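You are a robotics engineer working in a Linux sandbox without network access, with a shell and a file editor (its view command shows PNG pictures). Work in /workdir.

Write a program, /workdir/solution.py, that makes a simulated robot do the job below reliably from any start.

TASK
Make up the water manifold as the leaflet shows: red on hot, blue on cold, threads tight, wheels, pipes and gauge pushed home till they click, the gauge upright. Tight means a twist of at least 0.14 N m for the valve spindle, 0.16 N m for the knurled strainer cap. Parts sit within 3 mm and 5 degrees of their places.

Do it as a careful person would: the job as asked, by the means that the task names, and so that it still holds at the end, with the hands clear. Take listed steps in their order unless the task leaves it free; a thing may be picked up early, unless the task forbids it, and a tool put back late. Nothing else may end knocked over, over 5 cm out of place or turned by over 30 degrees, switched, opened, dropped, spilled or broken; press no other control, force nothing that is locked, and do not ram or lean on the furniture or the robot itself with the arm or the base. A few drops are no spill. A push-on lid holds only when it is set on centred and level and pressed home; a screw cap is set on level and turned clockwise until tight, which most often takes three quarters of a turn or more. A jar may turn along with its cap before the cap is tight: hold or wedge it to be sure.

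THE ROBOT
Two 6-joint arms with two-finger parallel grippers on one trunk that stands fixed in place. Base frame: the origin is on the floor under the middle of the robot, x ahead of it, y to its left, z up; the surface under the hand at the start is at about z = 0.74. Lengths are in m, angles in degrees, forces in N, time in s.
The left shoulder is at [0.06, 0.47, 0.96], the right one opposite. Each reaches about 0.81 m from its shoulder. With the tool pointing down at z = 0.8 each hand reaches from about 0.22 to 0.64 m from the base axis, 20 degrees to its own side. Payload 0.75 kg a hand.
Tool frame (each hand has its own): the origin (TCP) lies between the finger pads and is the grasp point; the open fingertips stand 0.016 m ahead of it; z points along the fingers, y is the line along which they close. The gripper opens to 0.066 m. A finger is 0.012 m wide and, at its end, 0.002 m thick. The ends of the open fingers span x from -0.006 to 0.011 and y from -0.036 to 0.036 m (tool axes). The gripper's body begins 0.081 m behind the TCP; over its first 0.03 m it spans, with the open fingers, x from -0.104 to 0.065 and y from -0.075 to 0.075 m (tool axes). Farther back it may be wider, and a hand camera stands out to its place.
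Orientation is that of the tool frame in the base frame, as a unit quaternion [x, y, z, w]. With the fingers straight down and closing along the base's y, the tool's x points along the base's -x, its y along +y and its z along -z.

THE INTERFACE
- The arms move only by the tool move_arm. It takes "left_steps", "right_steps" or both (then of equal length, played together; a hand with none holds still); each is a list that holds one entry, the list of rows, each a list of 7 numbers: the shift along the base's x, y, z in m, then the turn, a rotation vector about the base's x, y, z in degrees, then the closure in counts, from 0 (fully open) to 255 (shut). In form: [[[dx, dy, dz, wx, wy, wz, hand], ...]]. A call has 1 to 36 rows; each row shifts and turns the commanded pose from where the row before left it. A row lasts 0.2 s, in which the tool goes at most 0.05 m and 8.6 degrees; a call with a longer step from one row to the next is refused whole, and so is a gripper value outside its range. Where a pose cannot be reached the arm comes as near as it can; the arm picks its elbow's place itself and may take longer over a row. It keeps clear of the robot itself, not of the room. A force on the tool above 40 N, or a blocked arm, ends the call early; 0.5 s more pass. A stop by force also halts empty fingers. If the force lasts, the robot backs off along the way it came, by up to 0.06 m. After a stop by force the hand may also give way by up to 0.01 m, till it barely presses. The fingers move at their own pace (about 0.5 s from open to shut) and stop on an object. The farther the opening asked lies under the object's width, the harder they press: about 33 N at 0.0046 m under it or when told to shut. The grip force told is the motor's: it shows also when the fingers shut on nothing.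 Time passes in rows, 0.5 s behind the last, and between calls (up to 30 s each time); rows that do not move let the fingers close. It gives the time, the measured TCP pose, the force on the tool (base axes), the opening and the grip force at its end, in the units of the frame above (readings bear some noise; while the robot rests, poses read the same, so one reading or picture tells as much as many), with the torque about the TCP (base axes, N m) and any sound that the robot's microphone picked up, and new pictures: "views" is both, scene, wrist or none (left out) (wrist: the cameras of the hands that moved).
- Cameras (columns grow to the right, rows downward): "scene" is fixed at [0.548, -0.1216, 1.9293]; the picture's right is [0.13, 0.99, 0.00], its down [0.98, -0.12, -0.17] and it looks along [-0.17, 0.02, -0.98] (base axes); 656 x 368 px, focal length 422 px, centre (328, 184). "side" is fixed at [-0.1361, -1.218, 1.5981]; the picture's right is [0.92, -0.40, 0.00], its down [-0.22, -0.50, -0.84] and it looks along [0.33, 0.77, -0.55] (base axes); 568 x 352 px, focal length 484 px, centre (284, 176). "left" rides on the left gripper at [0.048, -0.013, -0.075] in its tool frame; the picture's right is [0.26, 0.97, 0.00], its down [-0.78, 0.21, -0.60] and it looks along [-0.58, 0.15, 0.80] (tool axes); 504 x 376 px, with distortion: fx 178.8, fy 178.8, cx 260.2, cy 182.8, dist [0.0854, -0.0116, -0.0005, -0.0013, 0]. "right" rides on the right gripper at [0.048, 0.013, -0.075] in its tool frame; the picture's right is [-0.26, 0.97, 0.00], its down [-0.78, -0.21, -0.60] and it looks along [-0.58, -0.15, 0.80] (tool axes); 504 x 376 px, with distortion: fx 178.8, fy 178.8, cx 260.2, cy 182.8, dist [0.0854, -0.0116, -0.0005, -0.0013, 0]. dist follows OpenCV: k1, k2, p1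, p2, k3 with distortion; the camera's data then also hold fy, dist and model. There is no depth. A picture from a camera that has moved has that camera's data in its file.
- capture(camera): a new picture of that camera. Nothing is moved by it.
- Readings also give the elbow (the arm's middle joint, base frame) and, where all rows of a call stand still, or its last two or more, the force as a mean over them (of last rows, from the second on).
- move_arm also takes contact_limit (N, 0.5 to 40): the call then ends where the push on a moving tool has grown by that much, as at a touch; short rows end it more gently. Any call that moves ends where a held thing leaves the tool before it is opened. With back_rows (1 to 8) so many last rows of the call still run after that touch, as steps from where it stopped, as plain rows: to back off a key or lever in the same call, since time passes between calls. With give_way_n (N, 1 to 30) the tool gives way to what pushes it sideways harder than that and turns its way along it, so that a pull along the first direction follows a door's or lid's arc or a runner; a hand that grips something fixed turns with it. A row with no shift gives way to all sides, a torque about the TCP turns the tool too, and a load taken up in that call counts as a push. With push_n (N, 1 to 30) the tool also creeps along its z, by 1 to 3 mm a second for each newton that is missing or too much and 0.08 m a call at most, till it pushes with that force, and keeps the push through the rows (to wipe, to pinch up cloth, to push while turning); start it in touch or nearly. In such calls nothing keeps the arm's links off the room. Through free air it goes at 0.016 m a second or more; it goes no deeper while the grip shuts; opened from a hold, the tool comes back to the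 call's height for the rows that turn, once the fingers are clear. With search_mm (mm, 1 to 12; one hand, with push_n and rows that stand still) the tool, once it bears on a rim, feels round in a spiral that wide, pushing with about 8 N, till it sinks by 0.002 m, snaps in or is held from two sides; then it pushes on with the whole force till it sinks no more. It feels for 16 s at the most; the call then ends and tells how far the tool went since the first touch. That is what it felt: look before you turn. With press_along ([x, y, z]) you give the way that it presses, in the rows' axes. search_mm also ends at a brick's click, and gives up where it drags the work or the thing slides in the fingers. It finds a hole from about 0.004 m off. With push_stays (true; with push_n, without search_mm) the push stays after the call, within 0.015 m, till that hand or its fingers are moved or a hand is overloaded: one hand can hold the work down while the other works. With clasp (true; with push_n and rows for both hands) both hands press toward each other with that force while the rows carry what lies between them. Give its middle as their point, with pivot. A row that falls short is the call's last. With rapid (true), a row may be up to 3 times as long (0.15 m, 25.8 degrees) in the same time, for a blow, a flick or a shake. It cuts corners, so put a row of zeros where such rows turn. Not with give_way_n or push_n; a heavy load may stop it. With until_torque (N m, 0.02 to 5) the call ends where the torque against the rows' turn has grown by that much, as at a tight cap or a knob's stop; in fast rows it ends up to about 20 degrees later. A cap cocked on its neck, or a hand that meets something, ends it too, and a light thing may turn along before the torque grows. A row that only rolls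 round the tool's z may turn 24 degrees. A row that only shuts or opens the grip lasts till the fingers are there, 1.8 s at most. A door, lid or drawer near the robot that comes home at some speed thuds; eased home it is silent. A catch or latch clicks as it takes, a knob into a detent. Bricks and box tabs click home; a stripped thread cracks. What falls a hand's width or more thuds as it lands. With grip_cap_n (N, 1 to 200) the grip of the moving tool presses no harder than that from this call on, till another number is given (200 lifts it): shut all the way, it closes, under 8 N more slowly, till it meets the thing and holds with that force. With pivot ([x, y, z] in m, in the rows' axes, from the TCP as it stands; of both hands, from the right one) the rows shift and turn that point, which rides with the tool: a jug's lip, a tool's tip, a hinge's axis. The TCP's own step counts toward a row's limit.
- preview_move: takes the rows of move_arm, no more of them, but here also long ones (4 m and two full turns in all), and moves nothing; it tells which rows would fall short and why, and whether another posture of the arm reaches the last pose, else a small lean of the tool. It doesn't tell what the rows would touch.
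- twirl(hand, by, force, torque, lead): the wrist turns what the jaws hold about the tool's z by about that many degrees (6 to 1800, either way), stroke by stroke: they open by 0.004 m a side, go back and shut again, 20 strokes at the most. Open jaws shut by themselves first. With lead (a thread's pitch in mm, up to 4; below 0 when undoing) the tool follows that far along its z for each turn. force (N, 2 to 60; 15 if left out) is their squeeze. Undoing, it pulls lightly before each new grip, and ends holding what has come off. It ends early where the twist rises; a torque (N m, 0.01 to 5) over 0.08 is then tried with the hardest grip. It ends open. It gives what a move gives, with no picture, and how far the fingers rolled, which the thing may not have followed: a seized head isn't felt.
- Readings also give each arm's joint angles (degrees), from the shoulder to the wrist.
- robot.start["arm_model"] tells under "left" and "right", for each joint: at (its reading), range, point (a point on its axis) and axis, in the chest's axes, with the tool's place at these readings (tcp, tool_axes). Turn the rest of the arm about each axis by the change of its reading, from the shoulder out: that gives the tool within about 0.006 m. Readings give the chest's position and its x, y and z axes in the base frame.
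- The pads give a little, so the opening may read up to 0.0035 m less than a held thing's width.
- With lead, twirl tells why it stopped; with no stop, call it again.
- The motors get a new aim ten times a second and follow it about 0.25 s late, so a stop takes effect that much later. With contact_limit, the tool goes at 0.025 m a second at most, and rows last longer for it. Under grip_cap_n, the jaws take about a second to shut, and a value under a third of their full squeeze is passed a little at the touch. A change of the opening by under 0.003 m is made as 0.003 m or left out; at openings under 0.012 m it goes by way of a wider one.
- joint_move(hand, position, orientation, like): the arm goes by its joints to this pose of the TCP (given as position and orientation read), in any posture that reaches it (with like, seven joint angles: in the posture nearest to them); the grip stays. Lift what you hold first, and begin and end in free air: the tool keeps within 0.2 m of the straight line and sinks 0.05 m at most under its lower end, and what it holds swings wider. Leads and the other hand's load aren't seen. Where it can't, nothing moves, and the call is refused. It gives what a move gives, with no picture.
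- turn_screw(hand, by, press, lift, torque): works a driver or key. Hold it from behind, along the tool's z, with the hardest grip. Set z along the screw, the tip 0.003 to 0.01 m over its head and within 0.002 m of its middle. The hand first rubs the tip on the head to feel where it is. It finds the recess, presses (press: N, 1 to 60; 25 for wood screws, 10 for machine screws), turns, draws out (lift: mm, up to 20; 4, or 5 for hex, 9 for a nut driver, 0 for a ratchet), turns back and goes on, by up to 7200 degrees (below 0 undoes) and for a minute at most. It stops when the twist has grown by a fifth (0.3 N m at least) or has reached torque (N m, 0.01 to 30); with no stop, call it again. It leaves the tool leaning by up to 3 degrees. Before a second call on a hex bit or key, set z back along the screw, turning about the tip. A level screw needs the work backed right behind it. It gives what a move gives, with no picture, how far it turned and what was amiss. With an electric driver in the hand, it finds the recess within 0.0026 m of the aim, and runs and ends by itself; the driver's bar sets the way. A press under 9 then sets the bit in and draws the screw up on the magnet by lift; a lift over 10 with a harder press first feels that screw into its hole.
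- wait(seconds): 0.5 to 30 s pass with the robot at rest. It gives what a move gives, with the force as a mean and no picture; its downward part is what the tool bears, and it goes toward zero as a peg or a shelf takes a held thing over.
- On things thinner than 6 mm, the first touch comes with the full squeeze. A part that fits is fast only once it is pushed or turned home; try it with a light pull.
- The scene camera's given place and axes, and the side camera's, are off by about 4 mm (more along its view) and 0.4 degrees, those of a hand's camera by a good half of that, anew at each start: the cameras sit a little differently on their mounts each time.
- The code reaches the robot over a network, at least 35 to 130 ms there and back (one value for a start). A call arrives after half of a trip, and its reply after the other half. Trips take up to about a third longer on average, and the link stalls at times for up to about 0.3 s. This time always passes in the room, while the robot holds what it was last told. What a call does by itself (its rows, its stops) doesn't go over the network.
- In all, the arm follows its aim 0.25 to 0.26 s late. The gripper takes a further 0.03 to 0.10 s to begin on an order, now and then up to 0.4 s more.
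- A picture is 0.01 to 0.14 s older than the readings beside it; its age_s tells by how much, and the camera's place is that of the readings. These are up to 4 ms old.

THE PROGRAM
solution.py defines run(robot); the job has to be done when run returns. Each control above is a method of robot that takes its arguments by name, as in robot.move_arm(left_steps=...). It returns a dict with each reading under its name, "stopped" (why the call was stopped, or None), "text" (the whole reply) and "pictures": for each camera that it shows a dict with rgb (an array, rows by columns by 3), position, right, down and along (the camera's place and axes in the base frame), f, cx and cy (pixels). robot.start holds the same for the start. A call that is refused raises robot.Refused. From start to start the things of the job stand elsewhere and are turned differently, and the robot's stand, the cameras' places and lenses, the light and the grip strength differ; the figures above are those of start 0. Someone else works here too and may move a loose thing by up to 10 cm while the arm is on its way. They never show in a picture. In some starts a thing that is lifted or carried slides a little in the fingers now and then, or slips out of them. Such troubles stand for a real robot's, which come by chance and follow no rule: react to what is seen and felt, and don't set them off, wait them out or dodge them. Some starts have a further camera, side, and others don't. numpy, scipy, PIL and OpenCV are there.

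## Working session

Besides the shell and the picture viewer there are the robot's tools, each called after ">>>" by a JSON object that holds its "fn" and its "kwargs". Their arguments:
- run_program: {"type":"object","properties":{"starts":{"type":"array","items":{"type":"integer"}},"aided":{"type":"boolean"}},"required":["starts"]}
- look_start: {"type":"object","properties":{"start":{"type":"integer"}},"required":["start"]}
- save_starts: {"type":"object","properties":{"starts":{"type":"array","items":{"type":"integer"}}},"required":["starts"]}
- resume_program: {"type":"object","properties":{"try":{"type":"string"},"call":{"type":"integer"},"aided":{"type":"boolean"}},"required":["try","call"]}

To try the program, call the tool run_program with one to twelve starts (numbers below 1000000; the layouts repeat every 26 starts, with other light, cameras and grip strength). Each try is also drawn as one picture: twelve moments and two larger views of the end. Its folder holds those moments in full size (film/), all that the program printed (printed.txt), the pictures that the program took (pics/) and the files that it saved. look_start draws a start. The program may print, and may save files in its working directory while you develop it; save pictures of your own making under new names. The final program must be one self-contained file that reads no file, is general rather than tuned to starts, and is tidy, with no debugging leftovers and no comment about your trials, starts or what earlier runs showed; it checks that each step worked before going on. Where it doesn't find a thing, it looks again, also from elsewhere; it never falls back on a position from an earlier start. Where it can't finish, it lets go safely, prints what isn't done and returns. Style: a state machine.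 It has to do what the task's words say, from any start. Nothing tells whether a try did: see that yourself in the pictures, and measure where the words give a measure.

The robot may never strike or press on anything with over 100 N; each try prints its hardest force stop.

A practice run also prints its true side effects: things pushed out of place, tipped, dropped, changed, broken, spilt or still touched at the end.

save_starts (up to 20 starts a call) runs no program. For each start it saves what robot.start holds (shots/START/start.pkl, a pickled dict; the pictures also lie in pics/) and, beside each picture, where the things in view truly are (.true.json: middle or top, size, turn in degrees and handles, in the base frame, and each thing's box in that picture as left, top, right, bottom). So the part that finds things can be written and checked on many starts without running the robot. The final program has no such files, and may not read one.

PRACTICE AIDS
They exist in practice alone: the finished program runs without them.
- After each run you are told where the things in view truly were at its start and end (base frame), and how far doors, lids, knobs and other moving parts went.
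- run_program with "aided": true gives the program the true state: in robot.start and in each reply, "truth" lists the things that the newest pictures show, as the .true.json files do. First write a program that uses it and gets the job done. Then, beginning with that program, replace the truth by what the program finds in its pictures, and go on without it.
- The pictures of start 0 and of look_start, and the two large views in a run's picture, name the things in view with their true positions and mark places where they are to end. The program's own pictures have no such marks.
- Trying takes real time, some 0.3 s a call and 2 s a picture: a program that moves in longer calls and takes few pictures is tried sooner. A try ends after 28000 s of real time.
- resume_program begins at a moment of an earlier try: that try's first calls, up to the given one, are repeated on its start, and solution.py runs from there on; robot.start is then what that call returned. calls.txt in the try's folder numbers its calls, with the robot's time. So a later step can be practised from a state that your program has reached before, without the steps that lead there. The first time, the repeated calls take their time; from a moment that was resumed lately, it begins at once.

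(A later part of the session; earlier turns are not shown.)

```bash
cd /workdir; cat src/m9_states.py; cat dev/harness.py dev/lg.py dev/replay.py dev/ed.py exp/full.py
```

```text
# ---------------------------------------------------------------- the state machine

MOST_EFFORT = 60
NUDGES = np.array([[0, 0], [0, 0], [1.5, 0], [-1.5, 0], [0, 0], [0, 1.5], [0, -1.5], [3, 0], [-3, 0],
                   [1.5, 1.5], [-1.5, -1.5], [1.5, -1.5], [-1.5, 1.5]]) * MM
SWEEP = lattice([0.33, 0.47, 0.62], np.arange(-0.58, 0.5, 0.15), [TABLE_Z + 0.015])


class Fitter:
    """Each state is a method that does one step, checks it and gives the next state."""

    def __init__(self, robot):
        self.robot, self.hands = robot, Hands(robot)
        self.bench = self.job = self.fitting = self.plan = self.part = self.mouth = None
        self.upset = False
        self.last_place = STAGE
        self.unswept = []
        self.mishaps = 0

    def run(self):
        state = self.set_up
        while state:
            state = self.step(state)
        undone = [job.name for job in self.bench.jobs if not job.done] if self.bench else ['the manifold was not found']
        print('Not done: ' + ', '.join(undone) if undone else 'The manifold is made up.')

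    def step(self, state):
        try:
            return state()
        except (Trouble, self.robot.Refused) as trouble:
            print(f'{state.__name__}: {trouble}')
            self.mishaps += 1
            return self.recover if self.mishaps < 40 else self.finish if state != self.finish else None

    # Getting to know the bench

    def set_up(self):
        hands = self.hands
        for arm in hands.arms.values():
            arm.swing(parking(arm.side))
        view = hands.overhead()
        manifold = find_manifold(view)
        if not manifold:
            raise Trouble('the manifold is not in the overhead picture')
        self.bench = hands.bench = Bench(Calibration(hands.arms, manifold))
        self.bench.leaflet = find_leaflet(view, manifold)
        return self.calibrate

    def calibrate(self):
        hands, calibration = self.hands, self.bench.calibration
        for side in SIDES:
            postures_left = calibration_postures(side, calibration.manifold, Terrain(self.bench.things()), 12)
            while postures_left and calibration.seen_count(side) < 7:
                hands.travel(side, postures_left.pop(0), MAX_OPENING)
                calibration.sight(hands.look())
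            if calibration.seen_count(side) < 3:
                raise Trouble(f'the {side} camera does not make out the manifold')
        hands.scene_error = calibration.manifold @ calibration.first.inv()
        return self.survey

    def survey(self):
        """Takes stock from overhead."""
        hands, bench = self.hands, self.bench
        hands.park()
        view = hands.overhead()
        bench.board = bench.board or find_board(view, bench.manifold)
        bench.note(Search(view, bench).parts(bench.wanted(), 0.15, self.upset))
        self.unswept = sorted(SWEEP, key=lambda place: norm(place - self.last_place))
        return self.scout

    def observe(self, view):
        """Brings the loose parts up to date with what a hand's camera shows."""
        bench, search = self.bench, Search(view, self.bench)
        found = search.parts(bench.wanted(), 0.25, self.upset)
        bench.loose = [part for part in bench.loose if not (part.sure and search.plain(part))]
        bench.note(found)

    def scout(self):
        """Looks closely at the likeliest places, then at all others, till every part is surely found."""
        bench, missing = self.bench, self.bench.missing()
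        leads = [part for part in bench.loose if not part.sure
                 and len(part.looked_from) < (2 if part.kind in missing else part.score > 0.45)]
        if leads:
            lead = max(leads, key=lambda part: part.score - 0.2 * len(part.looked_from))
            view = self.hands.view_of(lead.middle, 25, lead.looked_from)
            if not view:
                bench.loose.remove(lead)
        elif missing and self.unswept:
            view = self.hands.view_of(self.unswept.pop(0), 20, [])
        else:
            bench.loose = [part for part in bench.loose if part.sure]
            bench.rack = bench.rack or [(CRADLE, Pose([*part.pose.p[:2], TABLE_Z + 14 * MM], part.pose.R))
                                        for part in bench.loose if part.kind.shape is PIPE]
            return self.choose
        if view:
            self.observe(view)
        return self.scout

    # Fetching a part

    def choose(self):
        """Takes up the leaflet's next step and plans how to fetch a part for it.

        A part that later steps would shut in is fetched first, and laid ready if it is not yet due.
        """
        bench = self.bench
        jobs = [job for job in bench.jobs if not job.done and job.effort < MOST_EFFORT]
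        due = [job for job in jobs if not job.after or job.after.done]
        if not due:
            return self.finish
        if due[0].pose:
            self.job = due[0]
            return self.inspect
        first = {job.kind: job for job in reversed(jobs) if not job.pose}
        urgent = [part for kind, job in first.items() if job.effort < MOST_EFFORT / 2
                  for part in bench.candidates(kind) if gets_shut_in(bench, part)]
        job = self.job = first[urgent[0].kind] if urgent else due[0]
        job.effort += 4
        if job is due[0] and job.kind is GAUGES:
            self.orient_gauge()
        terrain = Terrain(bench.things())
        self.fitting = {side: fitting_costs(side, job, bench.manifold, terrain) for side in SIDES}
        self.plan = plan_fetch(bench, urgent[:1] or bench.candidates(job.kind), self.fitting, job is due[0])
        if not self.plan:
            print(f'choose: no {job.kind.name} can be taken')
            job.effort += 12
            bench.loose = [part for part in bench.loose if part.kind is not job.kind]
            self.upset = True
            return self.survey
        self.last_place = self.plan.part.middle
        return self.close_in

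    def orient_gauge(self):
        for part in self.bench.loose:
            used = []
            while part.kind is GAUGES and not is_tumbled(GAUGES, part.pose) and len(used) < 3:
                view = self.hands.view_of(part.pose.apply(Z * 45 * MM), 10, used)
                if not view:
                    break
                seen = Search(view, self.bench).refine(GAUGES, part.pose, 6 * MM, [0])
                dial = read_dial(view, seen.pose) if seen.sure else None
                if dial:
                    part.pose = dial
                if dial or not seen.sure:
                    break

    def close_in(self):
        """Brings the hand over the chosen part and sees that it lies as planned."""
        hands, bench, plan = self.hands, self.bench, self.plan
        planned = plan.part
        hands.travel(plan.side, plan.q, plan.opening)
        self.observe(hands.look())
        same = [part for part in bench.loose if part.kind is planned.kind and part.score > 0.35
                and norm(part.middle - planned.middle) < 8 * MM
                and angle_between(part.pose.axis, planned.pose.axis) < 12 * DEG]
        bench.loose = [part for part in bench.loose if part.sure or part in same]
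        if not same:
            print(f'close_in: the {planned.kind.name} is not where it was')
            return self.survey if bench.missing() else self.choose
        self.part = same[0]
        tool = self.as_planned(self.part.pose) @ plan.grasp
        tips, rest = Terrain(bench.things(self.part)).slack(tool, plan.opening)
        if tips < -1 * MM or rest < -2.5 * MM:
            return self.choose
        self.part.failed_grips.append(tool.R)
        hands.arm.go(tool.shifted(way_back(tool) * 0.025))
        return self.drag if plan.purpose == 'drag' else self.pick

    def as_planned(self, pose):
        """The part's pose with the spin about its axis that the plan reckoned with."""
        planned = self.plan.part.pose
        return Pose(pose.p, shortest_turn(planned.axis, pose.axis) @ planned.R)

    def drag(self):
        """Draws the part along under the shut fingertips, to where it can be gripped."""
        hands, plan, part = self.hands, self.plan, self.part
        tool = self.as_planned(part.pose) @ plan.grasp
        hands.arm.go(tool.shifted(Z * 6 * MM))
        hands.arm.press([tool.shifted(plan.move * t) for t in np.clip(np.arange(-2, 15) / 14, 0, 1)], -4 * Z, pad_point(0))
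        hands.arm.relax()
        hands.rise(0.04)
        self.bench.loose.remove(part)
        self.bench.loose.append(Part(part.kind, part.pose.shifted(0.85 * plan.move), 1.0, False))
        return self.scout

    def pick(self):
        hands, plan, kind = self.hands, self.plan, self.part.kind
        near = Search(hands.look(), self.bench).refine(kind, self.part.pose, 3 * MM, [0])
        if near.score < 0.3:
            raise Trouble(f'the {kind.name} is not between the fingers')
        pose = self.as_planned(near.pose)
        hands.seize(kind, near.pose if len(kind.spins) > 1 else pose, pose @ plan.grasp, plan.width)
        self.bench.loose.remove(self.part)
        hands.rise(0.04)
        hands.check_hold()
        return self.insert if plan.purpose == 'insert' else self.lay

    def lay(self):
        """Sets the held part down where it can be taken with a better grip."""
        hands, bench, held = self.hands, self.bench, self.hands.held
        kind, terrain = held.kind, Terrain(bench.things())
        staging = staging_poses(kind, terrain, self.fitting, is_tumbled(kind, held.pose))
        plan = plan_laying(held.arm.side, kind, held.place, held.width, terrain, self.fitting, staging)
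        if not plan:
            raise Trouble(f'there is no place to lay the {kind.name}')
        hands.travel(plan.side, plan.q)
        hands.check_hold()
        tool = held.tool_for(plan.pose)
        held.arm.go(tool.shifted(way_back(tool) * 0.015))
        held.arm.arrive(tool.shifted(Z * 2 * MM), Z, 2 * MM)
        held.arm.press([tool] * 2, -1.5 * Z, pad_point())
        bench.loose.append(Part(kind, plan.pose, 1.0, True))
        hands.release()
        return self.choose

    # Fitting it

    def insert(self):
        """Brings the held part over its seat and sets it in as deep as it goes without a thread or a click."""
        hands, bench, job, held = self.hands, self.bench, self.job, self.hands.held
        arm, kind = held.arm, job.kind
        cost, q = seating_costs(arm.side, job, bench.manifold, Terrain(bench.things()), held.place.inv()[None])
        cost = cost[0] + spin_costs(kind)
        if not np.isfinite(cost.min()):
            return self.lay
        hands.travel(arm.side, q[0, cost.argmin()])
        for height in (12, 5):
            seat, mouth = hands.align(job)
            arm.go(mouth.shifted(seat.axis * height * MM), step=0.008)
        clicks = arm.clicks
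        for nudge in NUDGES:
            hands.offer(job, nudge)
            for harder in (True, False):
                seat, self.mouth = hands.align(job)
                inside = seat.inv() @ held.pose
                depth = -inside.p[2] if norm(inside.p[:2]) < 6 * MM else 0
                job.locked = kind.fixing == 'click' and arm.clicks > clicks
                if job.locked or depth > kind.entry - 2 * MM:
                    job.pose = job.at(depth, heading(inside.R[:, 0]))
                    return self.push if kind.fixing == 'click' else self.let_go
                if not harder or depth < 3 * MM:
                    break
                hands.sink(self.mouth, seat.axis, kind.entry + 1 * MM, 8, 20)
            arm.go(arm.tool.shifted(seat.axis * (5 * MM - inside.p[2])), step=0.005)
        raise Trouble(f'the {job.name} does not go in')

    def let_go(self):
        self.hands.release()
        return self.screw if self.job.kind.fixing == 'thread' else self.inspect

    def push(self):
        """Presses the part home, till it clicks if it is one that does."""
        hands, job = self.hands, self.job
        clicks, axis = hands.arm.clicks, (self.bench.manifold @ job.seat).axis
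        try:
            if not job.locked:
                hands.sink(self.mouth, axis, job.kind.home + 8 * MM, 5, 29 if job.kind.fixing else 14)
        finally:
            job.locked = job.locked or hands.arm.clicks > clicks
        if job.locked:
            job.pose = job.at(job.kind.home, heading((job.seat.inv() @ job.pose).R[:, 0]))
        return self.let_go

    def regrip(self):
        """Takes hold of a part that stands in its seat but is not home."""
        hands, bench, job = self.hands, self.bench, self.job
        part, terrain = Part(job.kind, bench.manifold @ job.pose, 1.0, True), Terrain(bench.things(job))
        plan = plan_direct(part, terrain, dict.fromkeys(SIDES, 0))
        if not plan:
            raise Trouble(f'there is no room to take hold of the {job.name}')
        hands.travel(plan.side, plan.q, plan.opening)
        manifold = bench.calibration.locate(hands.look(), bench.assembly()[1:])
        pose, seat = manifold @ job.pose, manifold @ job.seat
        tool = pose @ plan.grasp
        hands.arm.go(tool.shifted(way_back(tool) * 0.025))
        hands.seize(job.kind, pose, tool, plan.width)
        self.mouth = hands.arm.tool.shifted(seat.p - pose.p)
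        return self.push

    def screw(self):
        """Turns the part stroke by stroke till it has resisted in two grips running."""
        hands, job, kind = self.hands, self.job, self.job.kind
        plan, centre = hands.straddle(job, (180, 120, 60))
        depth = -(job.seat.inv() @ job.pose).p[2]
        turned, resisted = 0.0, 0
        while resisted < 2 and turned < 5 * 2 * np.pi:
            angle, tight = hands.stroke(kind, plan, centre)
            hands.arm.grip(plan.opening)
            turned, resisted = turned + angle, resisted + 1 if tight else 0
            sunk = np.clip(kind.home - depth, 0, PITCH * angle / (2 * np.pi))
            depth, centre = depth + sunk, centre - Z * sunk
            job.pose = job.at(depth)
            if resisted < 2:
                hands.unwind(plan, centre, angle)
        job.locked = resisted == 2
        hands.rise(0.045)
        return self.inspect

    def twist(self):
        """Turns the gauge in its seat till its dial stands upright."""
        hands, job = self.hands, self.job
        askew = wrap(heading(job.pose.R[:, 0]) - DIAL_UPRIGHT) / DEG
        plan, centre = hands.straddle(job, [np.clip(askew + 3 * np.sign(askew), -90, 90)])
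        arm = hands.arm
        arm.grip(0, grip_cap_n=200)
        angles = np.linspace(0, plan.span, int(abs(plan.span) / (4 * DEG)) + 2)[1:]
        arm.press(list(stroke_tools(centre, plan.start - angles, plan.lean, plan.roll)), -3 * Z, pad_point())
        hands.release()
        return self.inspect

    def inspect(self):
        """Looks whether the part stands home in its seat."""
        hands, bench, job, kind = self.hands, self.bench, self.job, self.job.kind
        job.effort += 4
        used, pose = [], None
        while not pose and len(used) < 3:
            target = (bench.manifold @ job.pose).apply(kind.waist.centre)
            view = hands.view_of(target, 25 if kind is GAUGES else 55, used)
            if not view:
                break
            manifold = bench.calibration.locate(view, bench.assembly()[1:])
            others = [(shape, manifold @ bench.manifold.inv() @ at) for shape, at in bench.assembly(job)]
            fit = find_seated(view, job, manifold, others)
            if fit.score > 0.4:
                pose = read_dial(view, fit.pose) if kind is GAUGES else fit.pose
        if not pose:
            print(f'inspect: the {job.name} is not in its seat')
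            job.pose, job.locked, self.upset = None, False, True
            return self.survey
        inside = (manifold @ job.seat).inv() @ pose
        depth, spin = -inside.p[2], heading(inside.R[:, 0])
        job.pose = job.at(depth, spin)
        if job.effort >= MOST_EFFORT:
            return self.choose
        if (kind.fixing and not job.locked) or depth < kind.home - (5 if kind.shape is PIPE else 3) * MM:
            job.locked = False
            return self.screw if kind.fixing == 'thread' else self.regrip
        if kind is GAUGES and abs(wrap(spin - DIAL_UPRIGHT)) > 2.5 * DEG:
            return self.twist
        job.pose, job.done = job.at(kind.home, spin), True
        print(f'{job.name}: done')
        return self.choose

    # When a step fails, and at the end

    def recover(self):
        """Gets the hand free after a failed step and decides where to take the work up again."""
        hands, job, held = self.hands, self.job, self.hands.held
        if not self.bench:
            return self.set_up
        if job:
            job.effort += 4
        if held and not held.gone and not job.pose:
            seat = self.bench.manifold @ job.seat
            inside = seat.local(held.pose.p)
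            if norm(inside[:2]) < 8 * MM and inside[2] < 10 * MM:
                hands.arm.go(hands.arm.tool.shifted(seat.axis * (15 * MM - inside[2])), step=0.005)
            else:
                hands.rise(0.02)
            job.effort += 4
            return self.insert if job.effort % 24 < 16 else self.lay
        if hands.arm:
            self.last_place, self.upset = hands.arm.tool.p, self.upset or bool(held)
            hands.release()
        if min(map(self.bench.calibration.seen_count, SIDES)) < 3:
            return self.calibrate
        return self.inspect if job and job.pose and not job.done else self.survey

    def finish(self):
        if self.hands.held:
            self.hands.release()
        self.hands.park()


def run(robot):
    Fitter(robot).run()
"""Development wrapper: logs, records and checkpoints the state machine."""
import pickle, time, sys, os, io, builtins
import lib
from truthy import *
np.set_printoptions(precision=1,suppress=True,linewidth=200)
KINDS=[SPINDLES,*WHEELS.values(),STRAINERS,CAPS,GAUGES,*PIPES.values()]
SHAPES=[MANIFOLD,BOARD,CRADLE,SPINDLE,WHEEL,STRAINER,CAP,GAUGE,PIPE]
def kind_of(t):
    n=t['name']; c=n.split()[0]
    return SPINDLES if 'spindle' in n else WHEELS[c] if 'wheel' in n else PIPES[c] if 'pipe' in n else STRAINERS if 'mesh' in n else CAPS if 'cap' in n else GAUGES if 'gauge' in n else None
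KNOWN=('t:','left_','right_','chest','left joints','right joints','stops so far','truth')
class Rec:
    def __init__(s,robot,n=0): s._r=robot; s.start=robot.start; s.Refused=robot.Refused; s.n=n; s.truth=[]; s.t=0
    def __getattr__(s,name):
        def call(**k):
            try: r=getattr(s._r,name)(**k)
            except s.Refused as e: log('  refused',name,str(e)[:150]); raise
            s.n+=1; s.t=r.get('t',s.t)
            if name=='capture': s.truth=r.get('truth') or []
            ex=[l[:200] for l in r['text'].split('\n') if not l.startswith(KNOWN)] if name!='capture' else []
            if ex or r.get('stopped'): log('  !',s.n,name,r.get('stopped') or '',*ex)
            return r
        return call
class P(pickle.Pickler):
    def persistent_id(s,o):
        if isinstance(o,Rec): return 'robot'
        for i,k in enumerate(KINDS+SHAPES):
            if o is k: return i
class U(pickle.Unpickler):
    robot=None
    def persistent_load(s,i): return s.robot if i=='robot' else (KINDS+SHAPES)[i]
def dump(o,f):
    with open(f,'wb') as h: P(h).dump(o)
def load(f,robot=None):
    u=U(open(f,'rb')); u.robot=robot; return u.load()
LOG=None
def log(*a):
    global LOG
    LOG=LOG or open('log.txt','w'); builtins.print(*a,file=LOG,flush=True)
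def say(*a): log('>>',*a); builtins.print(*a,flush=True) if 'done' not in str(a[0])[-5:] else None
def wrapm(owner,name,after):
    f=getattr(owner,name)
    def g(*a,**k):
        r=f(*a,**k); after(r,*a,**k); return r
    g.__name__=name; setattr(owner,name,g)
def install(F):
    R=F.robot; lib.print=say; os.makedirs('dv',exist_ok=True)
    def near(kind,p):
        ts=[t for t in R.truth if kind_of(t) is kind]
        return min(ts,key=lambda t:norm(np.array(t['centre'])-p)) if ts else None
    def err(kind,pose):
        m=pose.apply(kind.shape.middle); t=near(kind,m)
        return '' if not t else 'err %s tilt %d yaw %d'%((m-t['centre'])*1000,t['tilt'],t['yaw'])
    def keep(v,h):
        b=h.bench; d=dict(v.__dict__); d.pop('image'); d['rgb']=cv2.imencode('.png',v.rgb)[1]
        dump(dict(view=d,truth=R.truth,state=F.statename,job=F.job,held=h.held and (h.held.kind,h.held.pose),bench=b and {k:x for k,x in b.__dict__.items() if k!='calibration'},manifold=b and b.manifold),'dv/v%04d.pkl'%R.n)
    wrapm(Hands,'look',keep); wrapm(Hands,'overhead',keep)
    wrapm(Calibration,'sight',lambda r,c,v:log('  sight',R.n,v.source[0],r and (round(r.score,2),r.count)))
    wrapm(Calibration,'locate',lambda r,c,v,o:log('  locate',R.n,'FAIL' if r is c.manifold else (r.apply(c.manifold.local(v.tool.p))-v.tool.p)*1000))
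    wrapm(Search,'parts',lambda r,s,*a:log('  parts',R.n,*['%s%s%.2f%s'%(p.kind.name.split()[-1][:2],'*' if p.sure else '',p.score,'' if not R.truth else (lambda t:'?' if not t or norm(p.middle-t['centre'])>.012 else 'F' if angle_between(p.pose.axis,truth_pose(t).axis)>.3 else '')(near(p.kind,p.middle))) for p in r]))
    wrapm(lib,'find_held',lambda r,v,k,e,o:log('  held',R.n,'%.2f'%r.score,r.count,v.tool.R.T@(r.pose.p-e.p)*1000,v.tool.R.T@to_vector(r.pose.R@e.R.T)/DEG,err(k,r.pose)))
    wrapm(lib,'find_seated',lambda r,v,j,m,o:log('  seated',R.n,'%.2f'%r.score,r.count,r.pose and (m@j.seat).local(r.pose.p)*1000,r.pose and err(j.kind,r.pose)))
    wrapm(lib,'read_dial',lambda r,v,p:log('  dial',R.n,r and round(heading(r.R[:,0])/DEG,1),err(GAUGES,p)))
    wrapm(Hands,'align',lambda r,h,j:log('  in seat',r[0].local(h.held.pose.p)*1000,'tilt %.1f'%(angle_between(r[0].axis,h.held.pose.axis)/DEG)))
    wrapm(Hands,'seize',lambda r,h,k,p,t,w:log('  seize',R.n,'open %.1f'%(h.arm.opening*1000),(h.arm.tool.p-t.p)*1000,err(k,p)))
    wrapm(Hands,'sink',lambda r,h,*a:log('  sink',R.n,'%.1f'%(r*1000),*TRACE) or TRACE.clear())
    wrapm(Hands,'stroke',lambda r,h,*a:log('  stroke',R.n,round(r[0]/DEG),r[1],*TRACE) or TRACE.clear())
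    TRACE=[]
    def pressed(r,a,path,f,p):
        d=(a.tool.p-path[-1].p)*1000
        TRACE.append('F%.0f:%.1f/%.0f'%(norm(f),a.tool.p@unit(f)*1000%100,-np.array(a.reply[a.side+'_ft_force'])@unit(f)) if len(path)==2 else '%.1f/%.2f/%.1f'%(a.opening*1000,-a.torque@a.tool.axis,norm(d)))
    wrapm(Arm,'press',pressed)
    def brief(c):
        return 'none' if not c else '%s %.1f q%s'%(c.side,c.cost,np.round(c.q/DEG).astype(int))
    def fetched(c,b,parts,f,d=True):
        t=c and c.part.pose@c.grasp
        log('  fetch',F.job.name,brief(c),*(() if not c else (c.purpose,(b.manifold.local(c.part.middle)*1000).round(),'%s lean%.0f'%(c.move*1000 if c.purpose=='drag' else 'w%.0f skew%.0f'%(c.width*1000,90-angle_between(c.grasp.R[:,1],Z)/DEG),angle_between(t.axis,-Z)/DEG))))
    wrapm(lib,'plan_fetch',fetched)
    wrapm(lib,'plan_strokes',lambda c,*a:log('  strokes',brief(c),c and (round(c.lean/DEG),round(c.span/DEG))))
def drive(robot,checkpoint=None,stop=None,patch=None):
    if checkpoint:
        R=Rec(robot); F,name,R.n=load(checkpoint,R); state=getattr(F,name)
    else:
        R=Rec(robot); F=Fitter(R); state=F.set_up
    install(F); t0=time.time()
    if patch: state=patch(F) or state
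    while state:
        F.statename=state.__name__
        if F.statename not in ('scout',): dump((F,F.statename,R.n),'dv/s%04d_%s.pkl'%(R.n,F.statename))
        log('[%d t%.0f real%.0f cpu%.0f]'%(R.n,R.t,time.time()-t0,time.process_time()),F.statename,F.job.name if F.job else '')
        if stop and stop(F): break
        state=F.step(state)
    say('undone',[j.name for j in F.bench.jobs if not j.done],'calls',R.n,'real %.0f'%(time.time()-t0),'cpu %.0f'%time.process_time())
    return F
"""lg.py RUN [from to] : compact log"""
import sys,re
run=sys.argv[1]; a,b=(int(sys.argv[2]),int(sys.argv[3])) if len(sys.argv)>3 else (0,10**9)
n=0; line=''; L=open(f'/workdir/runs/{run}/log.txt').read().split('\n')
for i,l in enumerate(L):
    m=re.match(r'\[(\d+) t(\d+) real(\d+) cpu(\d+)\] (\w+) ?(.*)',l)
    if m: n=int(m[1])
    if not a<=n<=b: continue
    w=l.split()
    if m:
        if m[5] in('choose','survey','recover'): print(line); line=''
        line+=' [%s %s]'%(m[1],m[5]) if m[5]!='scout' else '.'
    elif not w: continue
    elif w[0]=='fetch': line+=' '+re.sub(r' +',' ',re.sub(r'q\[.*?\]','',l[8:]))
    elif w[0]=='strokes': line+=' '+re.sub(r' +',' ',re.sub(r'q\[.*?\]','',l[10:]))
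    elif w[0]=='held': line+=' h'+w[2][1:]
    elif w[0]=='in' : line+=re.sub(r' +',' ',l[9:l.index(']')+1]).replace('[ ','[').strip() if i+1<len(L) and L[i+1].split()[:1] in (['sink'],['!']) or L[i-3].split()[:1]==['sink'] else ''
    elif w[0]=='sink': line+=' sink%s(%s)'%(w[2],w[-1].split(':')[0]+'/'+w[-1].split('/')[-1])
    elif w[0]=='stroke': line+=' T(%s)'%w[-1] if w[3]=='True' else '-'
    elif w[0]=='seated': line+=' seated '+w[2]+' '+(re.sub(r' +',' ',l[l.index('['):l.index(']')+1]) if '[' in l else '')
    elif w[0]=='dial': line+=' dial %s/%s'%(w[2],w[-1])
    elif w[0]=='locate' and 'FAIL' in l: line+=' NOLOC'
    elif w[0]=='!': line+=' snap' if l.strip().endswith('heard: snap') and len(w)==5 else ' !'+l[4:150]
    elif w[0]=='refused': line+=' refused'
    elif w[0]=='>>': line+=' OK' if l.endswith(': done') else ' >>'+l[3:130]
print(line)
from harness import *
from recs import crop,grid
import glob,re
def V(run,n):
    d=load(f'/workdir/runs/{run}/dv/v{n:04d}.pkl'); v=View.__new__(View); v.__dict__.update(d['view']); v.rgb=cv2.imdecode(v.rgb,1); v.image=v.rgb.astype(np.float32)
    v.truth,v.state,v.job,v.held,v.n,v.run=d['truth'],d['state'],d['job'],d['held'],n,run
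    if d['bench']:
        B=Bench.__new__(Bench); B.__dict__.update(d['bench']); B.calibration=Calibration({},d['manifold']); v.bench=B
    return v
def numbers(run): return sorted(int(f[-8:-4]) for f in glob.glob(f'/workdir/runs/{run}/dv/v*.pkl'))
def S(run,n,name=None):
    f=sorted(glob.glob(f'/workdir/runs/{run}/dv/s{n:04d}_{name or "*"}.pkl'))[-1]; return load(f)[0]
def draw(v,items,p=None,half=.045,size=400,text=''):
    im,pr=crop(v,items[0][1].apply(items[0][0].middle) if p is None else p,half,size)
    for (sh,po),col in zip(items,[(0,255,0),(255,0,255),(0,255,255),(255,255,0)]*9):
        for u in pr(po.apply(v.outline(sh,po,[it for it in items if it[1] is not po])[:,:3])): cv2.circle(im,tuple(np.round(u*8).astype(int).tolist()),7,col,-1,cv2.LINE_AA,3)
    cv2.putText(im,text or '%s %d'%(v.run[-7:],v.n),(2,14),0,.45,(255,255,0)); return im
def insertions(run):
    """lists of views from the grasp to the first view inside the seat"""
    cur=[]
    for n in numbers(run):
        v=V(run,n)
        if v.held and v.state in('pick','insert'):
            if v.state=='pick': cur=[]
            cur.append(v)
        else:
            if len(cur)>3 and cur[-1].state=='insert': yield cur
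            cur=[]
def sub(f,a,b,n=1):
    f='/workdir/'+f; s=open(f).read(); assert s.count(a)>=1,(f,a); assert n==0 or s.count(a)==n,(f,a,s.count(a)); open(f,'w').write(s.replace(a,b))
def between(f,a,b,new):
    f='/workdir/'+f; s=open(f).read(); i=s.index(a); j=s.index(b,i) if b else len(s); open(f,'w').write(s[:i]+new+s[j:])
M2,M3,M4,M5,M6,M7,M8,M9=['src/'+n+'.py' for n in 'm2_arm m3_shape m4_vision m5_parts m6_find m7_plan m8_hands m9_states'.split()]
import os
os.environ['OMP_NUM_THREADS']=os.environ['OPENBLAS_NUM_THREADS']='1'
from harness import *
def run(robot): drive(robot,stop=lambda F:F.mishaps>8)
```

```bash
cd /workdir; export OMP_NUM_THREADS=1; for r in 10 15; do echo "=== $r"; python dev/lg.py 029_start$r | cut -c1-420; done
```

```text
=== 10
 [0 set_up] [3 calibrate]
 [32 survey].................
 [80 choose] red wheel 2 left 15.1 lay [100. 22. 11.] w36 skew-13 lean45 [80 close_in] [85 pick] h.43 [91 lay] h.51
 [102 choose] spindle 2 none >>choose: no spindle can be taken
 [102 survey]............
 [134 choose] spindle 2 none >>choose: no spindle can be taken
 [134 survey].........
 [157 choose] spindle 2 right 3.6 insert [ -95. -321. 12.] w25 skew0 lean40 [157 close_in] [162 pick] h.76 [168 insert] h.66 h.64 h.71[1.9 -0. 3.4] sink7.3(F2/8) h.68[1.1 0.5 -7.1] [181 let_go] [184 screw] right 4.6 (45, 60)------------------ T(26.1/0.02/0.8)------------ [346 inspect] seated 0.61 [ -0. 0.2 -12.2] [350 screw] right 5.0 (45, 60)----------- T(25.8/0.19/2.4)------------------- [514 inspect] seated 0.62 [
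 [1201 choose] spindle 1 none >>choose: no spindle can be taken
 [1201 survey].............
 [1241 choose] spindle 1 none >>choose: no spindle can be taken
 [1241 survey]..........
 [1272 choose] spindle 1 right 9.0 insert [-176. -373. 12.] w25 skew0 lean35 [1272 close_in] [1276 pick] h.68 [1292 insert] h.62 h.64 h.62[-0.9 -0. 3.1] sink6.4(F11/25) h.58[-0.9 0. -6.6] [1308 let_go] [1311 screw] left 3.3 (30, 60)------------------ T(25.5/0.29/2.6) T(25.5/0.26/2.8) [1417 inspect] seated 0.77 [ 0.1 -0.1 -12. ] OK
 [1421 choose] spindle 3 none >>choose: no spindle can be taken
 [1421 survey]..............
 [1464 choose] spindle 3 none >>choose: no spindle can be taken
 [1464 survey]..........
 [1492 choose] spindle 3 right 8.4 lay [ 57. -413. 12.] w25 skew-0 lean10 [1492 close_in] [1496 pick] h.68 [1508 lay] h.66
 [1518 choose] spindle 3 right 3.2 insert [-188. -139. 12.] w25 skew0 lean40 [1518 close_in] [1523 pick] h.76 [1529 insert] !1531 joint_move stopped (right hand): the held thing left the tool; the commanded pose is now the measured one stopped (right hand): the held thin >>insert: the right arm stopped (right hand): the held thing left the tool; the commanded pose is now the measured one
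 [1531 recover]
 [1534 survey].......
 [1557 choose] spindle 3 right 3.5 insert [-176. -147. 12.] w25 skew0 lean40 [1557 close_in] [1563 pick] h.71 [1571 insert] h.67 h.65 h.66[1. -0.3 3.5] sink6.9(F11/19) h.62[0.6 0. -7. ] [1586 let_go] [1589 screw] right 3.1 (30, 60)----------------- T(26.1/0.14/4.5) T(26.4/0.14/1.0) [1699 inspect] seated 0.68 [ 0.2 -0. -11.9] OK
 [1704 choose] spindle 4 none >>choose: no spindle can be taken
 [1704 survey]......
 [1717 choose] spindle 4 none >>choose: no spindle can be taken
 [1717 survey]..................
 [1764 choose] spindle 4 none >>choose: no spindle can be taken
 [1764 survey]......
 [1782 choose] spindle 4 none >>choose: no spindle can be taken
 [1782 survey]......
 [1797 choose] red wheel 1 left 0.9 insert [-33. 146. 11.] w36 skew0 lean30 [1797 close_in] [1802 pick] h.84 [1808 insert] h.76 h.77 h.74[0.5 0.6 4. ] sink10.6(F2/5) h.71[-0.5 0.6 -10.8] [1819 push] snap sink12.8(F17/21) [1824 let_go] [1827 inspect] seated 0.85 [ -0.1 0. -12.6] OK
 [1830 choose] blue wheel 3 left 4.5 lay [-60. 243. 11.] w36 skew0 lean0 [1830 close_in] [1835 pick] h.83 [1841 lay] h.81
 [1850 choose] blue wheel 3 right 0.9 insert [-146. -20. 11.] w36 skew0 lean30 [1850 close_in] [1856 pick] h.86 [1864 insert] h.86 h.78 h.81[0.6 0.2 4.1] sink10.4(F5/4) h.69[0.1 -0.9 -10.2] [1877 push] snap sink11.5(F8/19) [1879 let_go] [1882 inspect] seated 0.84 [ 0.1 0.2 -12.4] OK
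 [1885 choose] strainer right 9.7 lay [-309. -555. 12.] w22 skew0 lean10 [1885 close_in] [1890 pick] >>pick: the fingers did not close on the strainer as they should
 [1896 recover]
 [1899 survey].....
 [1913 choose] strainer right 9.6 lay [-309. -555. 12.] w22 skew0 lean10 [1913 close_in] [1919 pick] >>pick: the fingers did not close on the strainer as they should
 [1923 recover]
 [1926 survey]....
 [1939 choose] strainer none >>choose: no strainer can be taken
 [1939 survey]........
 [1962 choose] strainer right 0.4 insert [-135. -527. 47.] w22 skew0 lean15 [1962 close_in] [1966 pick] h.74 [1972 insert] h.64 h.67 h.83[-1.6 -3. 2.6] sink31.6(F2/2) h.86[-0.1 -0. -30.6] [1987 let_go] [1990 inspect] seated 0.80 [ 0.2 0.3 -39. ] OK
 [1994 choose] strainer cap right 0.5 insert [ -85. -535. 33.] w38 skew0 lean15 [1994 close_in] [1998 pick] h.78 [2004 insert] h.83 h.83 h.84[0.4 -0.9 2.5] sink9.1(F11/19) h.83[0. 0. -10.6] [2020 let_go] [2023 screw] right 0.1 (0, 180)------ T(38.0/0.53/2.4) T(39.1/0.31/2.3) [2092 inspect] seated 0.82 [ 0.4 -0.1 -14.4] OK
 [2096 choose] dial -4.8/-6 gauge right 1.0 insert [ -89. -121. 23.] w49 skew0 lean30 [2098 close_in] [2101 pick] h.69 [2109 insert] h.69 h.71 h.68[-0.6 -0.5 3.9] sink11.9(F5/8) h.67[-0.4 -0.2 -12.1] [2123 push] snap sink13.2(F17/22) [2128 let_go] [2131 inspect] seated 0.89 [ 0.4 0.1 -13.5] dial -89.9/-91 OK
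 [2134 choose] red pipe 2 left 2.2 insert [-177. 225. 13.] w20 skew0 lean5 [2134 close_in] [2139 pick] h.70 [2149 insert] h.85 h.81 h.83[-2.7 1.3 4.2] sink19.0(F5/17) h.71[0.4 0.7 -19.3] [2164 push] snap sink20.9(F14/26) [2168 let_go] [2171 inspect] seated 0.71 [ 0.3 -0.3 -16.7] OK
 [2175 choose] red pipe 1 left 2.0 insert [-177. 131. 12.] w20 skew0 lean0 [2175 close_in] [2179 pick] h.76 [2185 insert] h.82 h.79 h.77[-0.5 -0.8 5.9] sink16.3(F2/14) h.69[-1.2 0.9 -16.6] [2200 push] snap sink20.3(F11/27) [2204 let_go] [2207 inspect] seated 0.73 [ 0.3 -0.4 -17. ] OK
 [2211 choose] blue pipe 3 left 3.1 insert [-178. 181. 13.] w20 skew0 lean35 [2211 close_in] [2217 pick] h.76 [2223 insert] h.71 h.84 h.76[-2.2 0.5 5.4] sink17.0(F5/10) h.83[4.4 0.5 -17.3] [2238 push] snap sink25.8(F20/11) [2246 let_go] [2249 inspect] seated 0.66 [ 0.3 -0.3 -16.7] OK
 [2252 choose] blue pipe 4 left 5.0 lay [-179. 82. 14.] w20 skew0 lean30 [2252 close_in] [2257 pick] h.74 [2267 lay] h.71
 [2282 choose] blue pipe 4 right 0.7 insert [-229. -199. 12.] w20 skew0 lean0 [2282 close_in] [2287 pick] h.77 [2297 insert] h.72 h.71 h.67[-1.2 0. 6.3] sink16.2(F2/13) h.63[1.3 0.1 -16.8] [2311 push] snap sink18.7(F11/18) [2314 let_go] [2317 inspect] seated 0.80 [ 0.4 -0. -15.3] OK
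 [2321 choose] [2321 finish] >>undone ['spindle 2', 'spindle 4', 'red wheel 2', 'blue wheel 4'] calls 2322 real 4348 cpu 635
=== 15
 [0 set_up] [3 calibrate]
 [34 survey]..............
 [73 choose] red wheel 2 left 27.8 drag [101. -74. 11.] [-15.5 58. 0. ] lean38 [73 close_in] [78 drag]..
 [85 choose] red wheel 2 none >>choose: no red wheel can be taken
 [85 survey]....
 [95 choose] red wheel 2 none >>choose: no red wheel can be taken
 [95 survey]....
 [105 choose] spindle 2 right 5.1 insert [-224. -266. 13.] w25 skew0 lean30 [105 close_in] [109 pick] h.81 [115 insert] h.76 h.76 h.74[-1.8 -1.3 2.5] sink6.7(F11/22) h.74[0.1 0.1 -6.6] [131 let_go] [134 screw] left 3.0 (25, 60)------------------ T(26.2/0.18/1.2) T(26.2/0.16/1.4) [246 inspect] seated 0.68 [ -0. -0. -11.7] OK
 [251 choose] spindle 3 right 7.3 insert [ 75. -463. 12.] w25 skew0 lean25 [251 close_in] [256 pick] h.73 [266 insert] h.75 h.71 h.74[0. -0.6 2.9] sink5.6(F11/12) h.73[-0.2 0.3 -5.7] [282 let_go] [285 screw] right 2.8 (25, 60)----------------- T(24.1/0.30/1.2) T(26.6/0.14/2.8) [388 inspect] seated 0.75 [ -0.1 0. -11.8] OK
 [393 choose] spindle 1 right 8.0 lay [-121. -223. 12.] w25 skew0 lean0 [393 close_in] [398 pick] h.76 [404 lay] h.74
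 [415 choose] spindle 1 left 4.2 insert [-179. -101. 12.] w25 skew0 lean35 [415 close_in] [420 pick] h.87 [430 insert] h.77 h.76 h.76[-1.6 1.3 3.5] sink6.3(F11/8) h.80[0.1 1.1 -6.6] [446 let_go] [449 screw] left 2.2 (20, 120)-------- T(26.2/0.23/1.6) T(26.2/0.23/2.8) [524 inspect] seated 0.71 [ -0.1 0.2 -11.7] OK
 [529 choose] spindle 4 right 8.7 lay [-234. -652. 12.] w25 skew0 lean10 [529 close_in] [534 pick] h.78 [542 lay] h.81
 [553 choose] spindle 4 right 3.7 insert [-179. -101. 12.] w25 skew0 lean40 [553 close_in] [558 pick] h.80 [564 insert] h.73 h.76 h.75[0.6 -0.1 3.3] sink7.0(F5/15) h.68[-0.1 -0.1 -6.6] [578 let_go] [581 screw] right 1.9 (15, 120)--------- T(25.5/0.27/3.6) T(25.5/0.28/4.7) [659 inspect] seated 0.74 [ -0. -0.3 -11.6] OK
 [664 choose] red wheel 2 left 0.8 insert [ 95. 140. 12.] w36 skew0 lean30 [664 close_in] [670 pick] h.78 [676 insert] h.86 h.80 h.77[1.1 0.5 6.1] sink10.3(F2/2) h.75[-0.3 0.5 -10.7] [689 push] snap sink12.6(F23/23) [696 let_go] [699 inspect] seated 0.84 [ -0.4 0. -12.3] OK
 [702 choose] red wheel 1 none >>choose: no red wheel can be taken
 [702 survey]....
 [711 choose] red wheel 1 none >>choose: no red wheel can be taken
 [711 survey].......
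 [731 choose] blue wheel 3 left 3.5 insert [-215. 314. 12.] w36 skew0 lean40 [731 close_in] [736 pick] h.81 [742 insert] h.86 h.90 h.87[-0.4 0.3 6. ] sink10.3(F2/3) h.80[0.4 -0.5 -10.4] [755 push] snap sink13.8(F17/25) [760 let_go] [763 inspect] seated 0.86 [ -0.2 0.3 -12.3] OK
 [766 choose] red wheel 1 none >>choose: no red wheel can be taken
 [766 survey]......
 [783 choose] red wheel 1 none >>choose: no red wheel can be taken
 [783 survey]...
 [791 choose] blue wheel 4 left 4.3 lay [-54. 110. 11.] w36 skew0 lean0 [791 close_in] [796 pick] h.87 [802 lay] h.89
 [811 choose] blue wheel 4 right 0.8 insert [-179. -101. 11.] w36 skew0 lean15 [811 close_in] [816 pick] h.81 [824 insert] h.77 h.78 h.76[-0.7 -1.2 2.8] sink11.4(F2/3) h.80[-0.1 -0.4 -11.1] [836 push] snap sink12.5(F11/24) [839 let_go] [842 inspect] seated 0.84 [ -0.6 0.1 -12. ] OK
 [845 choose] strainer right 0.4 insert [ -48. -790. 28.] w22 skew0 lean15 [845 close_in] >>close_in: the strainer is not where it was
 [848 choose] strainer right 0.4 insert [-174. -563. 47.] w22 skew0 lean14 [848 close_in] [851 pick] h.73 [859 insert] h.74 h.75 h.75[-0.5 -0.3 2.7] sink36.8(F5/4) h.88[-0.4 0.4 -36.6] [875 let_go] [878 inspect] seated 0.83 [ 0.1 -0.1 -39.4] OK
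 [881 choose] strainer cap right 0.4 insert [ -91. -555. 33.] w38 skew0 lean15 [881 close_in] [885 pick] h.88 [891 insert] h.84 h.85 h.86[-0.9 -1. 1.4] sink11.0(F2/14) h.86[-1.2 -0.6 -7.9] [903 let_go] [906 screw] right 0.1 (0, 180)----- T(39.2/0.57/3.6) T(38.1/0.38/1.9) [970 inspect] seated 0.80 [ 0. 0. -14.1] OK
 [975 choose] dial 109.9/111 gauge right 0.7 insert [-225. -373. 23.] w49 skew0 lean15 [978 close_in] [981 pick] h.66 [991 insert] h.61 h.65 h.58[0.8 0.1 3.9] sink12.4(F5/-2) h.62[-0.3 -0.4 -12.6] [1004 push] snap sink14.9(F14/19) [1008 let_go] [1011 inspect] seated 0.78 [ 0. 0. -13.7] dial -89.2/-89 OK
 [1014 choose] red pipe 2 left 2.2 insert [-178. 223. 15.] w20 skew0 lean0 [1014 close_in] [1019 pick] h.71 [1025 insert] h.69 h.73 h.72[-2.1 -0.2 4.8] sink15.7(F2/12) h.61[1.3 -0.1 -17.5] [1040 push] snap sink18.9(F14/29) [1044 let_go] [1047 inspect] seated 0.72 [ 0.2 0.2 -15.3] OK
 [1050 choose] blue pipe 3 left 2.1 insert [-179. 82. 13.] w20 skew0 lean11 [1050 close_in] [1054 pick] h.80 [1060 insert] h.74 h.73 h.72[-1.9 -0. 5.6] sink-2.6(F11/24) h.75[1.2 -0.5 -3. ] h.70[3.5 -2.9 2.4] sink3.0(F11/15) h.75[-1.6 0.9 -2.8] h.77[1.1 0.3 4.7] sink3.7(F11/5) h.71[1.4 1.1 -3.4] sink3.5(F20/27) h.74[0.1 0.8 -2.9] h.73[2.7 0.1 3.7] sink2.5(F11/8) h.74[-2.7 -0.5 -2.3] h.69[-1.4 -1.7 2.4] sink3.1(F11/3) 
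 [1207 choose] red pipe 1 left 1.4 insert [-179. 134. 13.] w20 skew0 lean0 [1207 close_in] [1211 pick] h.72 [1219 insert] h.68 h.74 h.63[-0.6 0.5 6. ] sink1.1(F11/12) h.65[-0.7 0.4 -1.4] h.66[0.3 -0.3 5.5] sink1.8(F11/12) h.66[-0.8 1.1 -1.6] h.71[-8.7 2.6 5.5] sink15.3(F5/11) h.65[3.2 -0. -16.2] [1249 push] snap sink19.0(F11/4) [1253 let_go] [1256 inspect] seated 0.75 [ 0.4 0. -15. ] OK
 [1260 choose] blue pipe 4 left 7.0 insert [-180. 182. 12.] w20 skew0 lean5 [1260 close_in] [1264 pick] h.77 [1270 insert] h.72 h.71 h.70[-2.1 1.9 4.9] sink15.0(F5/16) h.67[3.4 1.5 -17.6] [1284 push] snap sink18.9(F14/20) [1288 let_go] [1291 inspect] seated 0.78 [ 0.2 0.1 -16.8] OK
 [1294 choose] [1294 finish] >>undone ['red wheel 1'] calls 1295 real 2149 cpu 202
```

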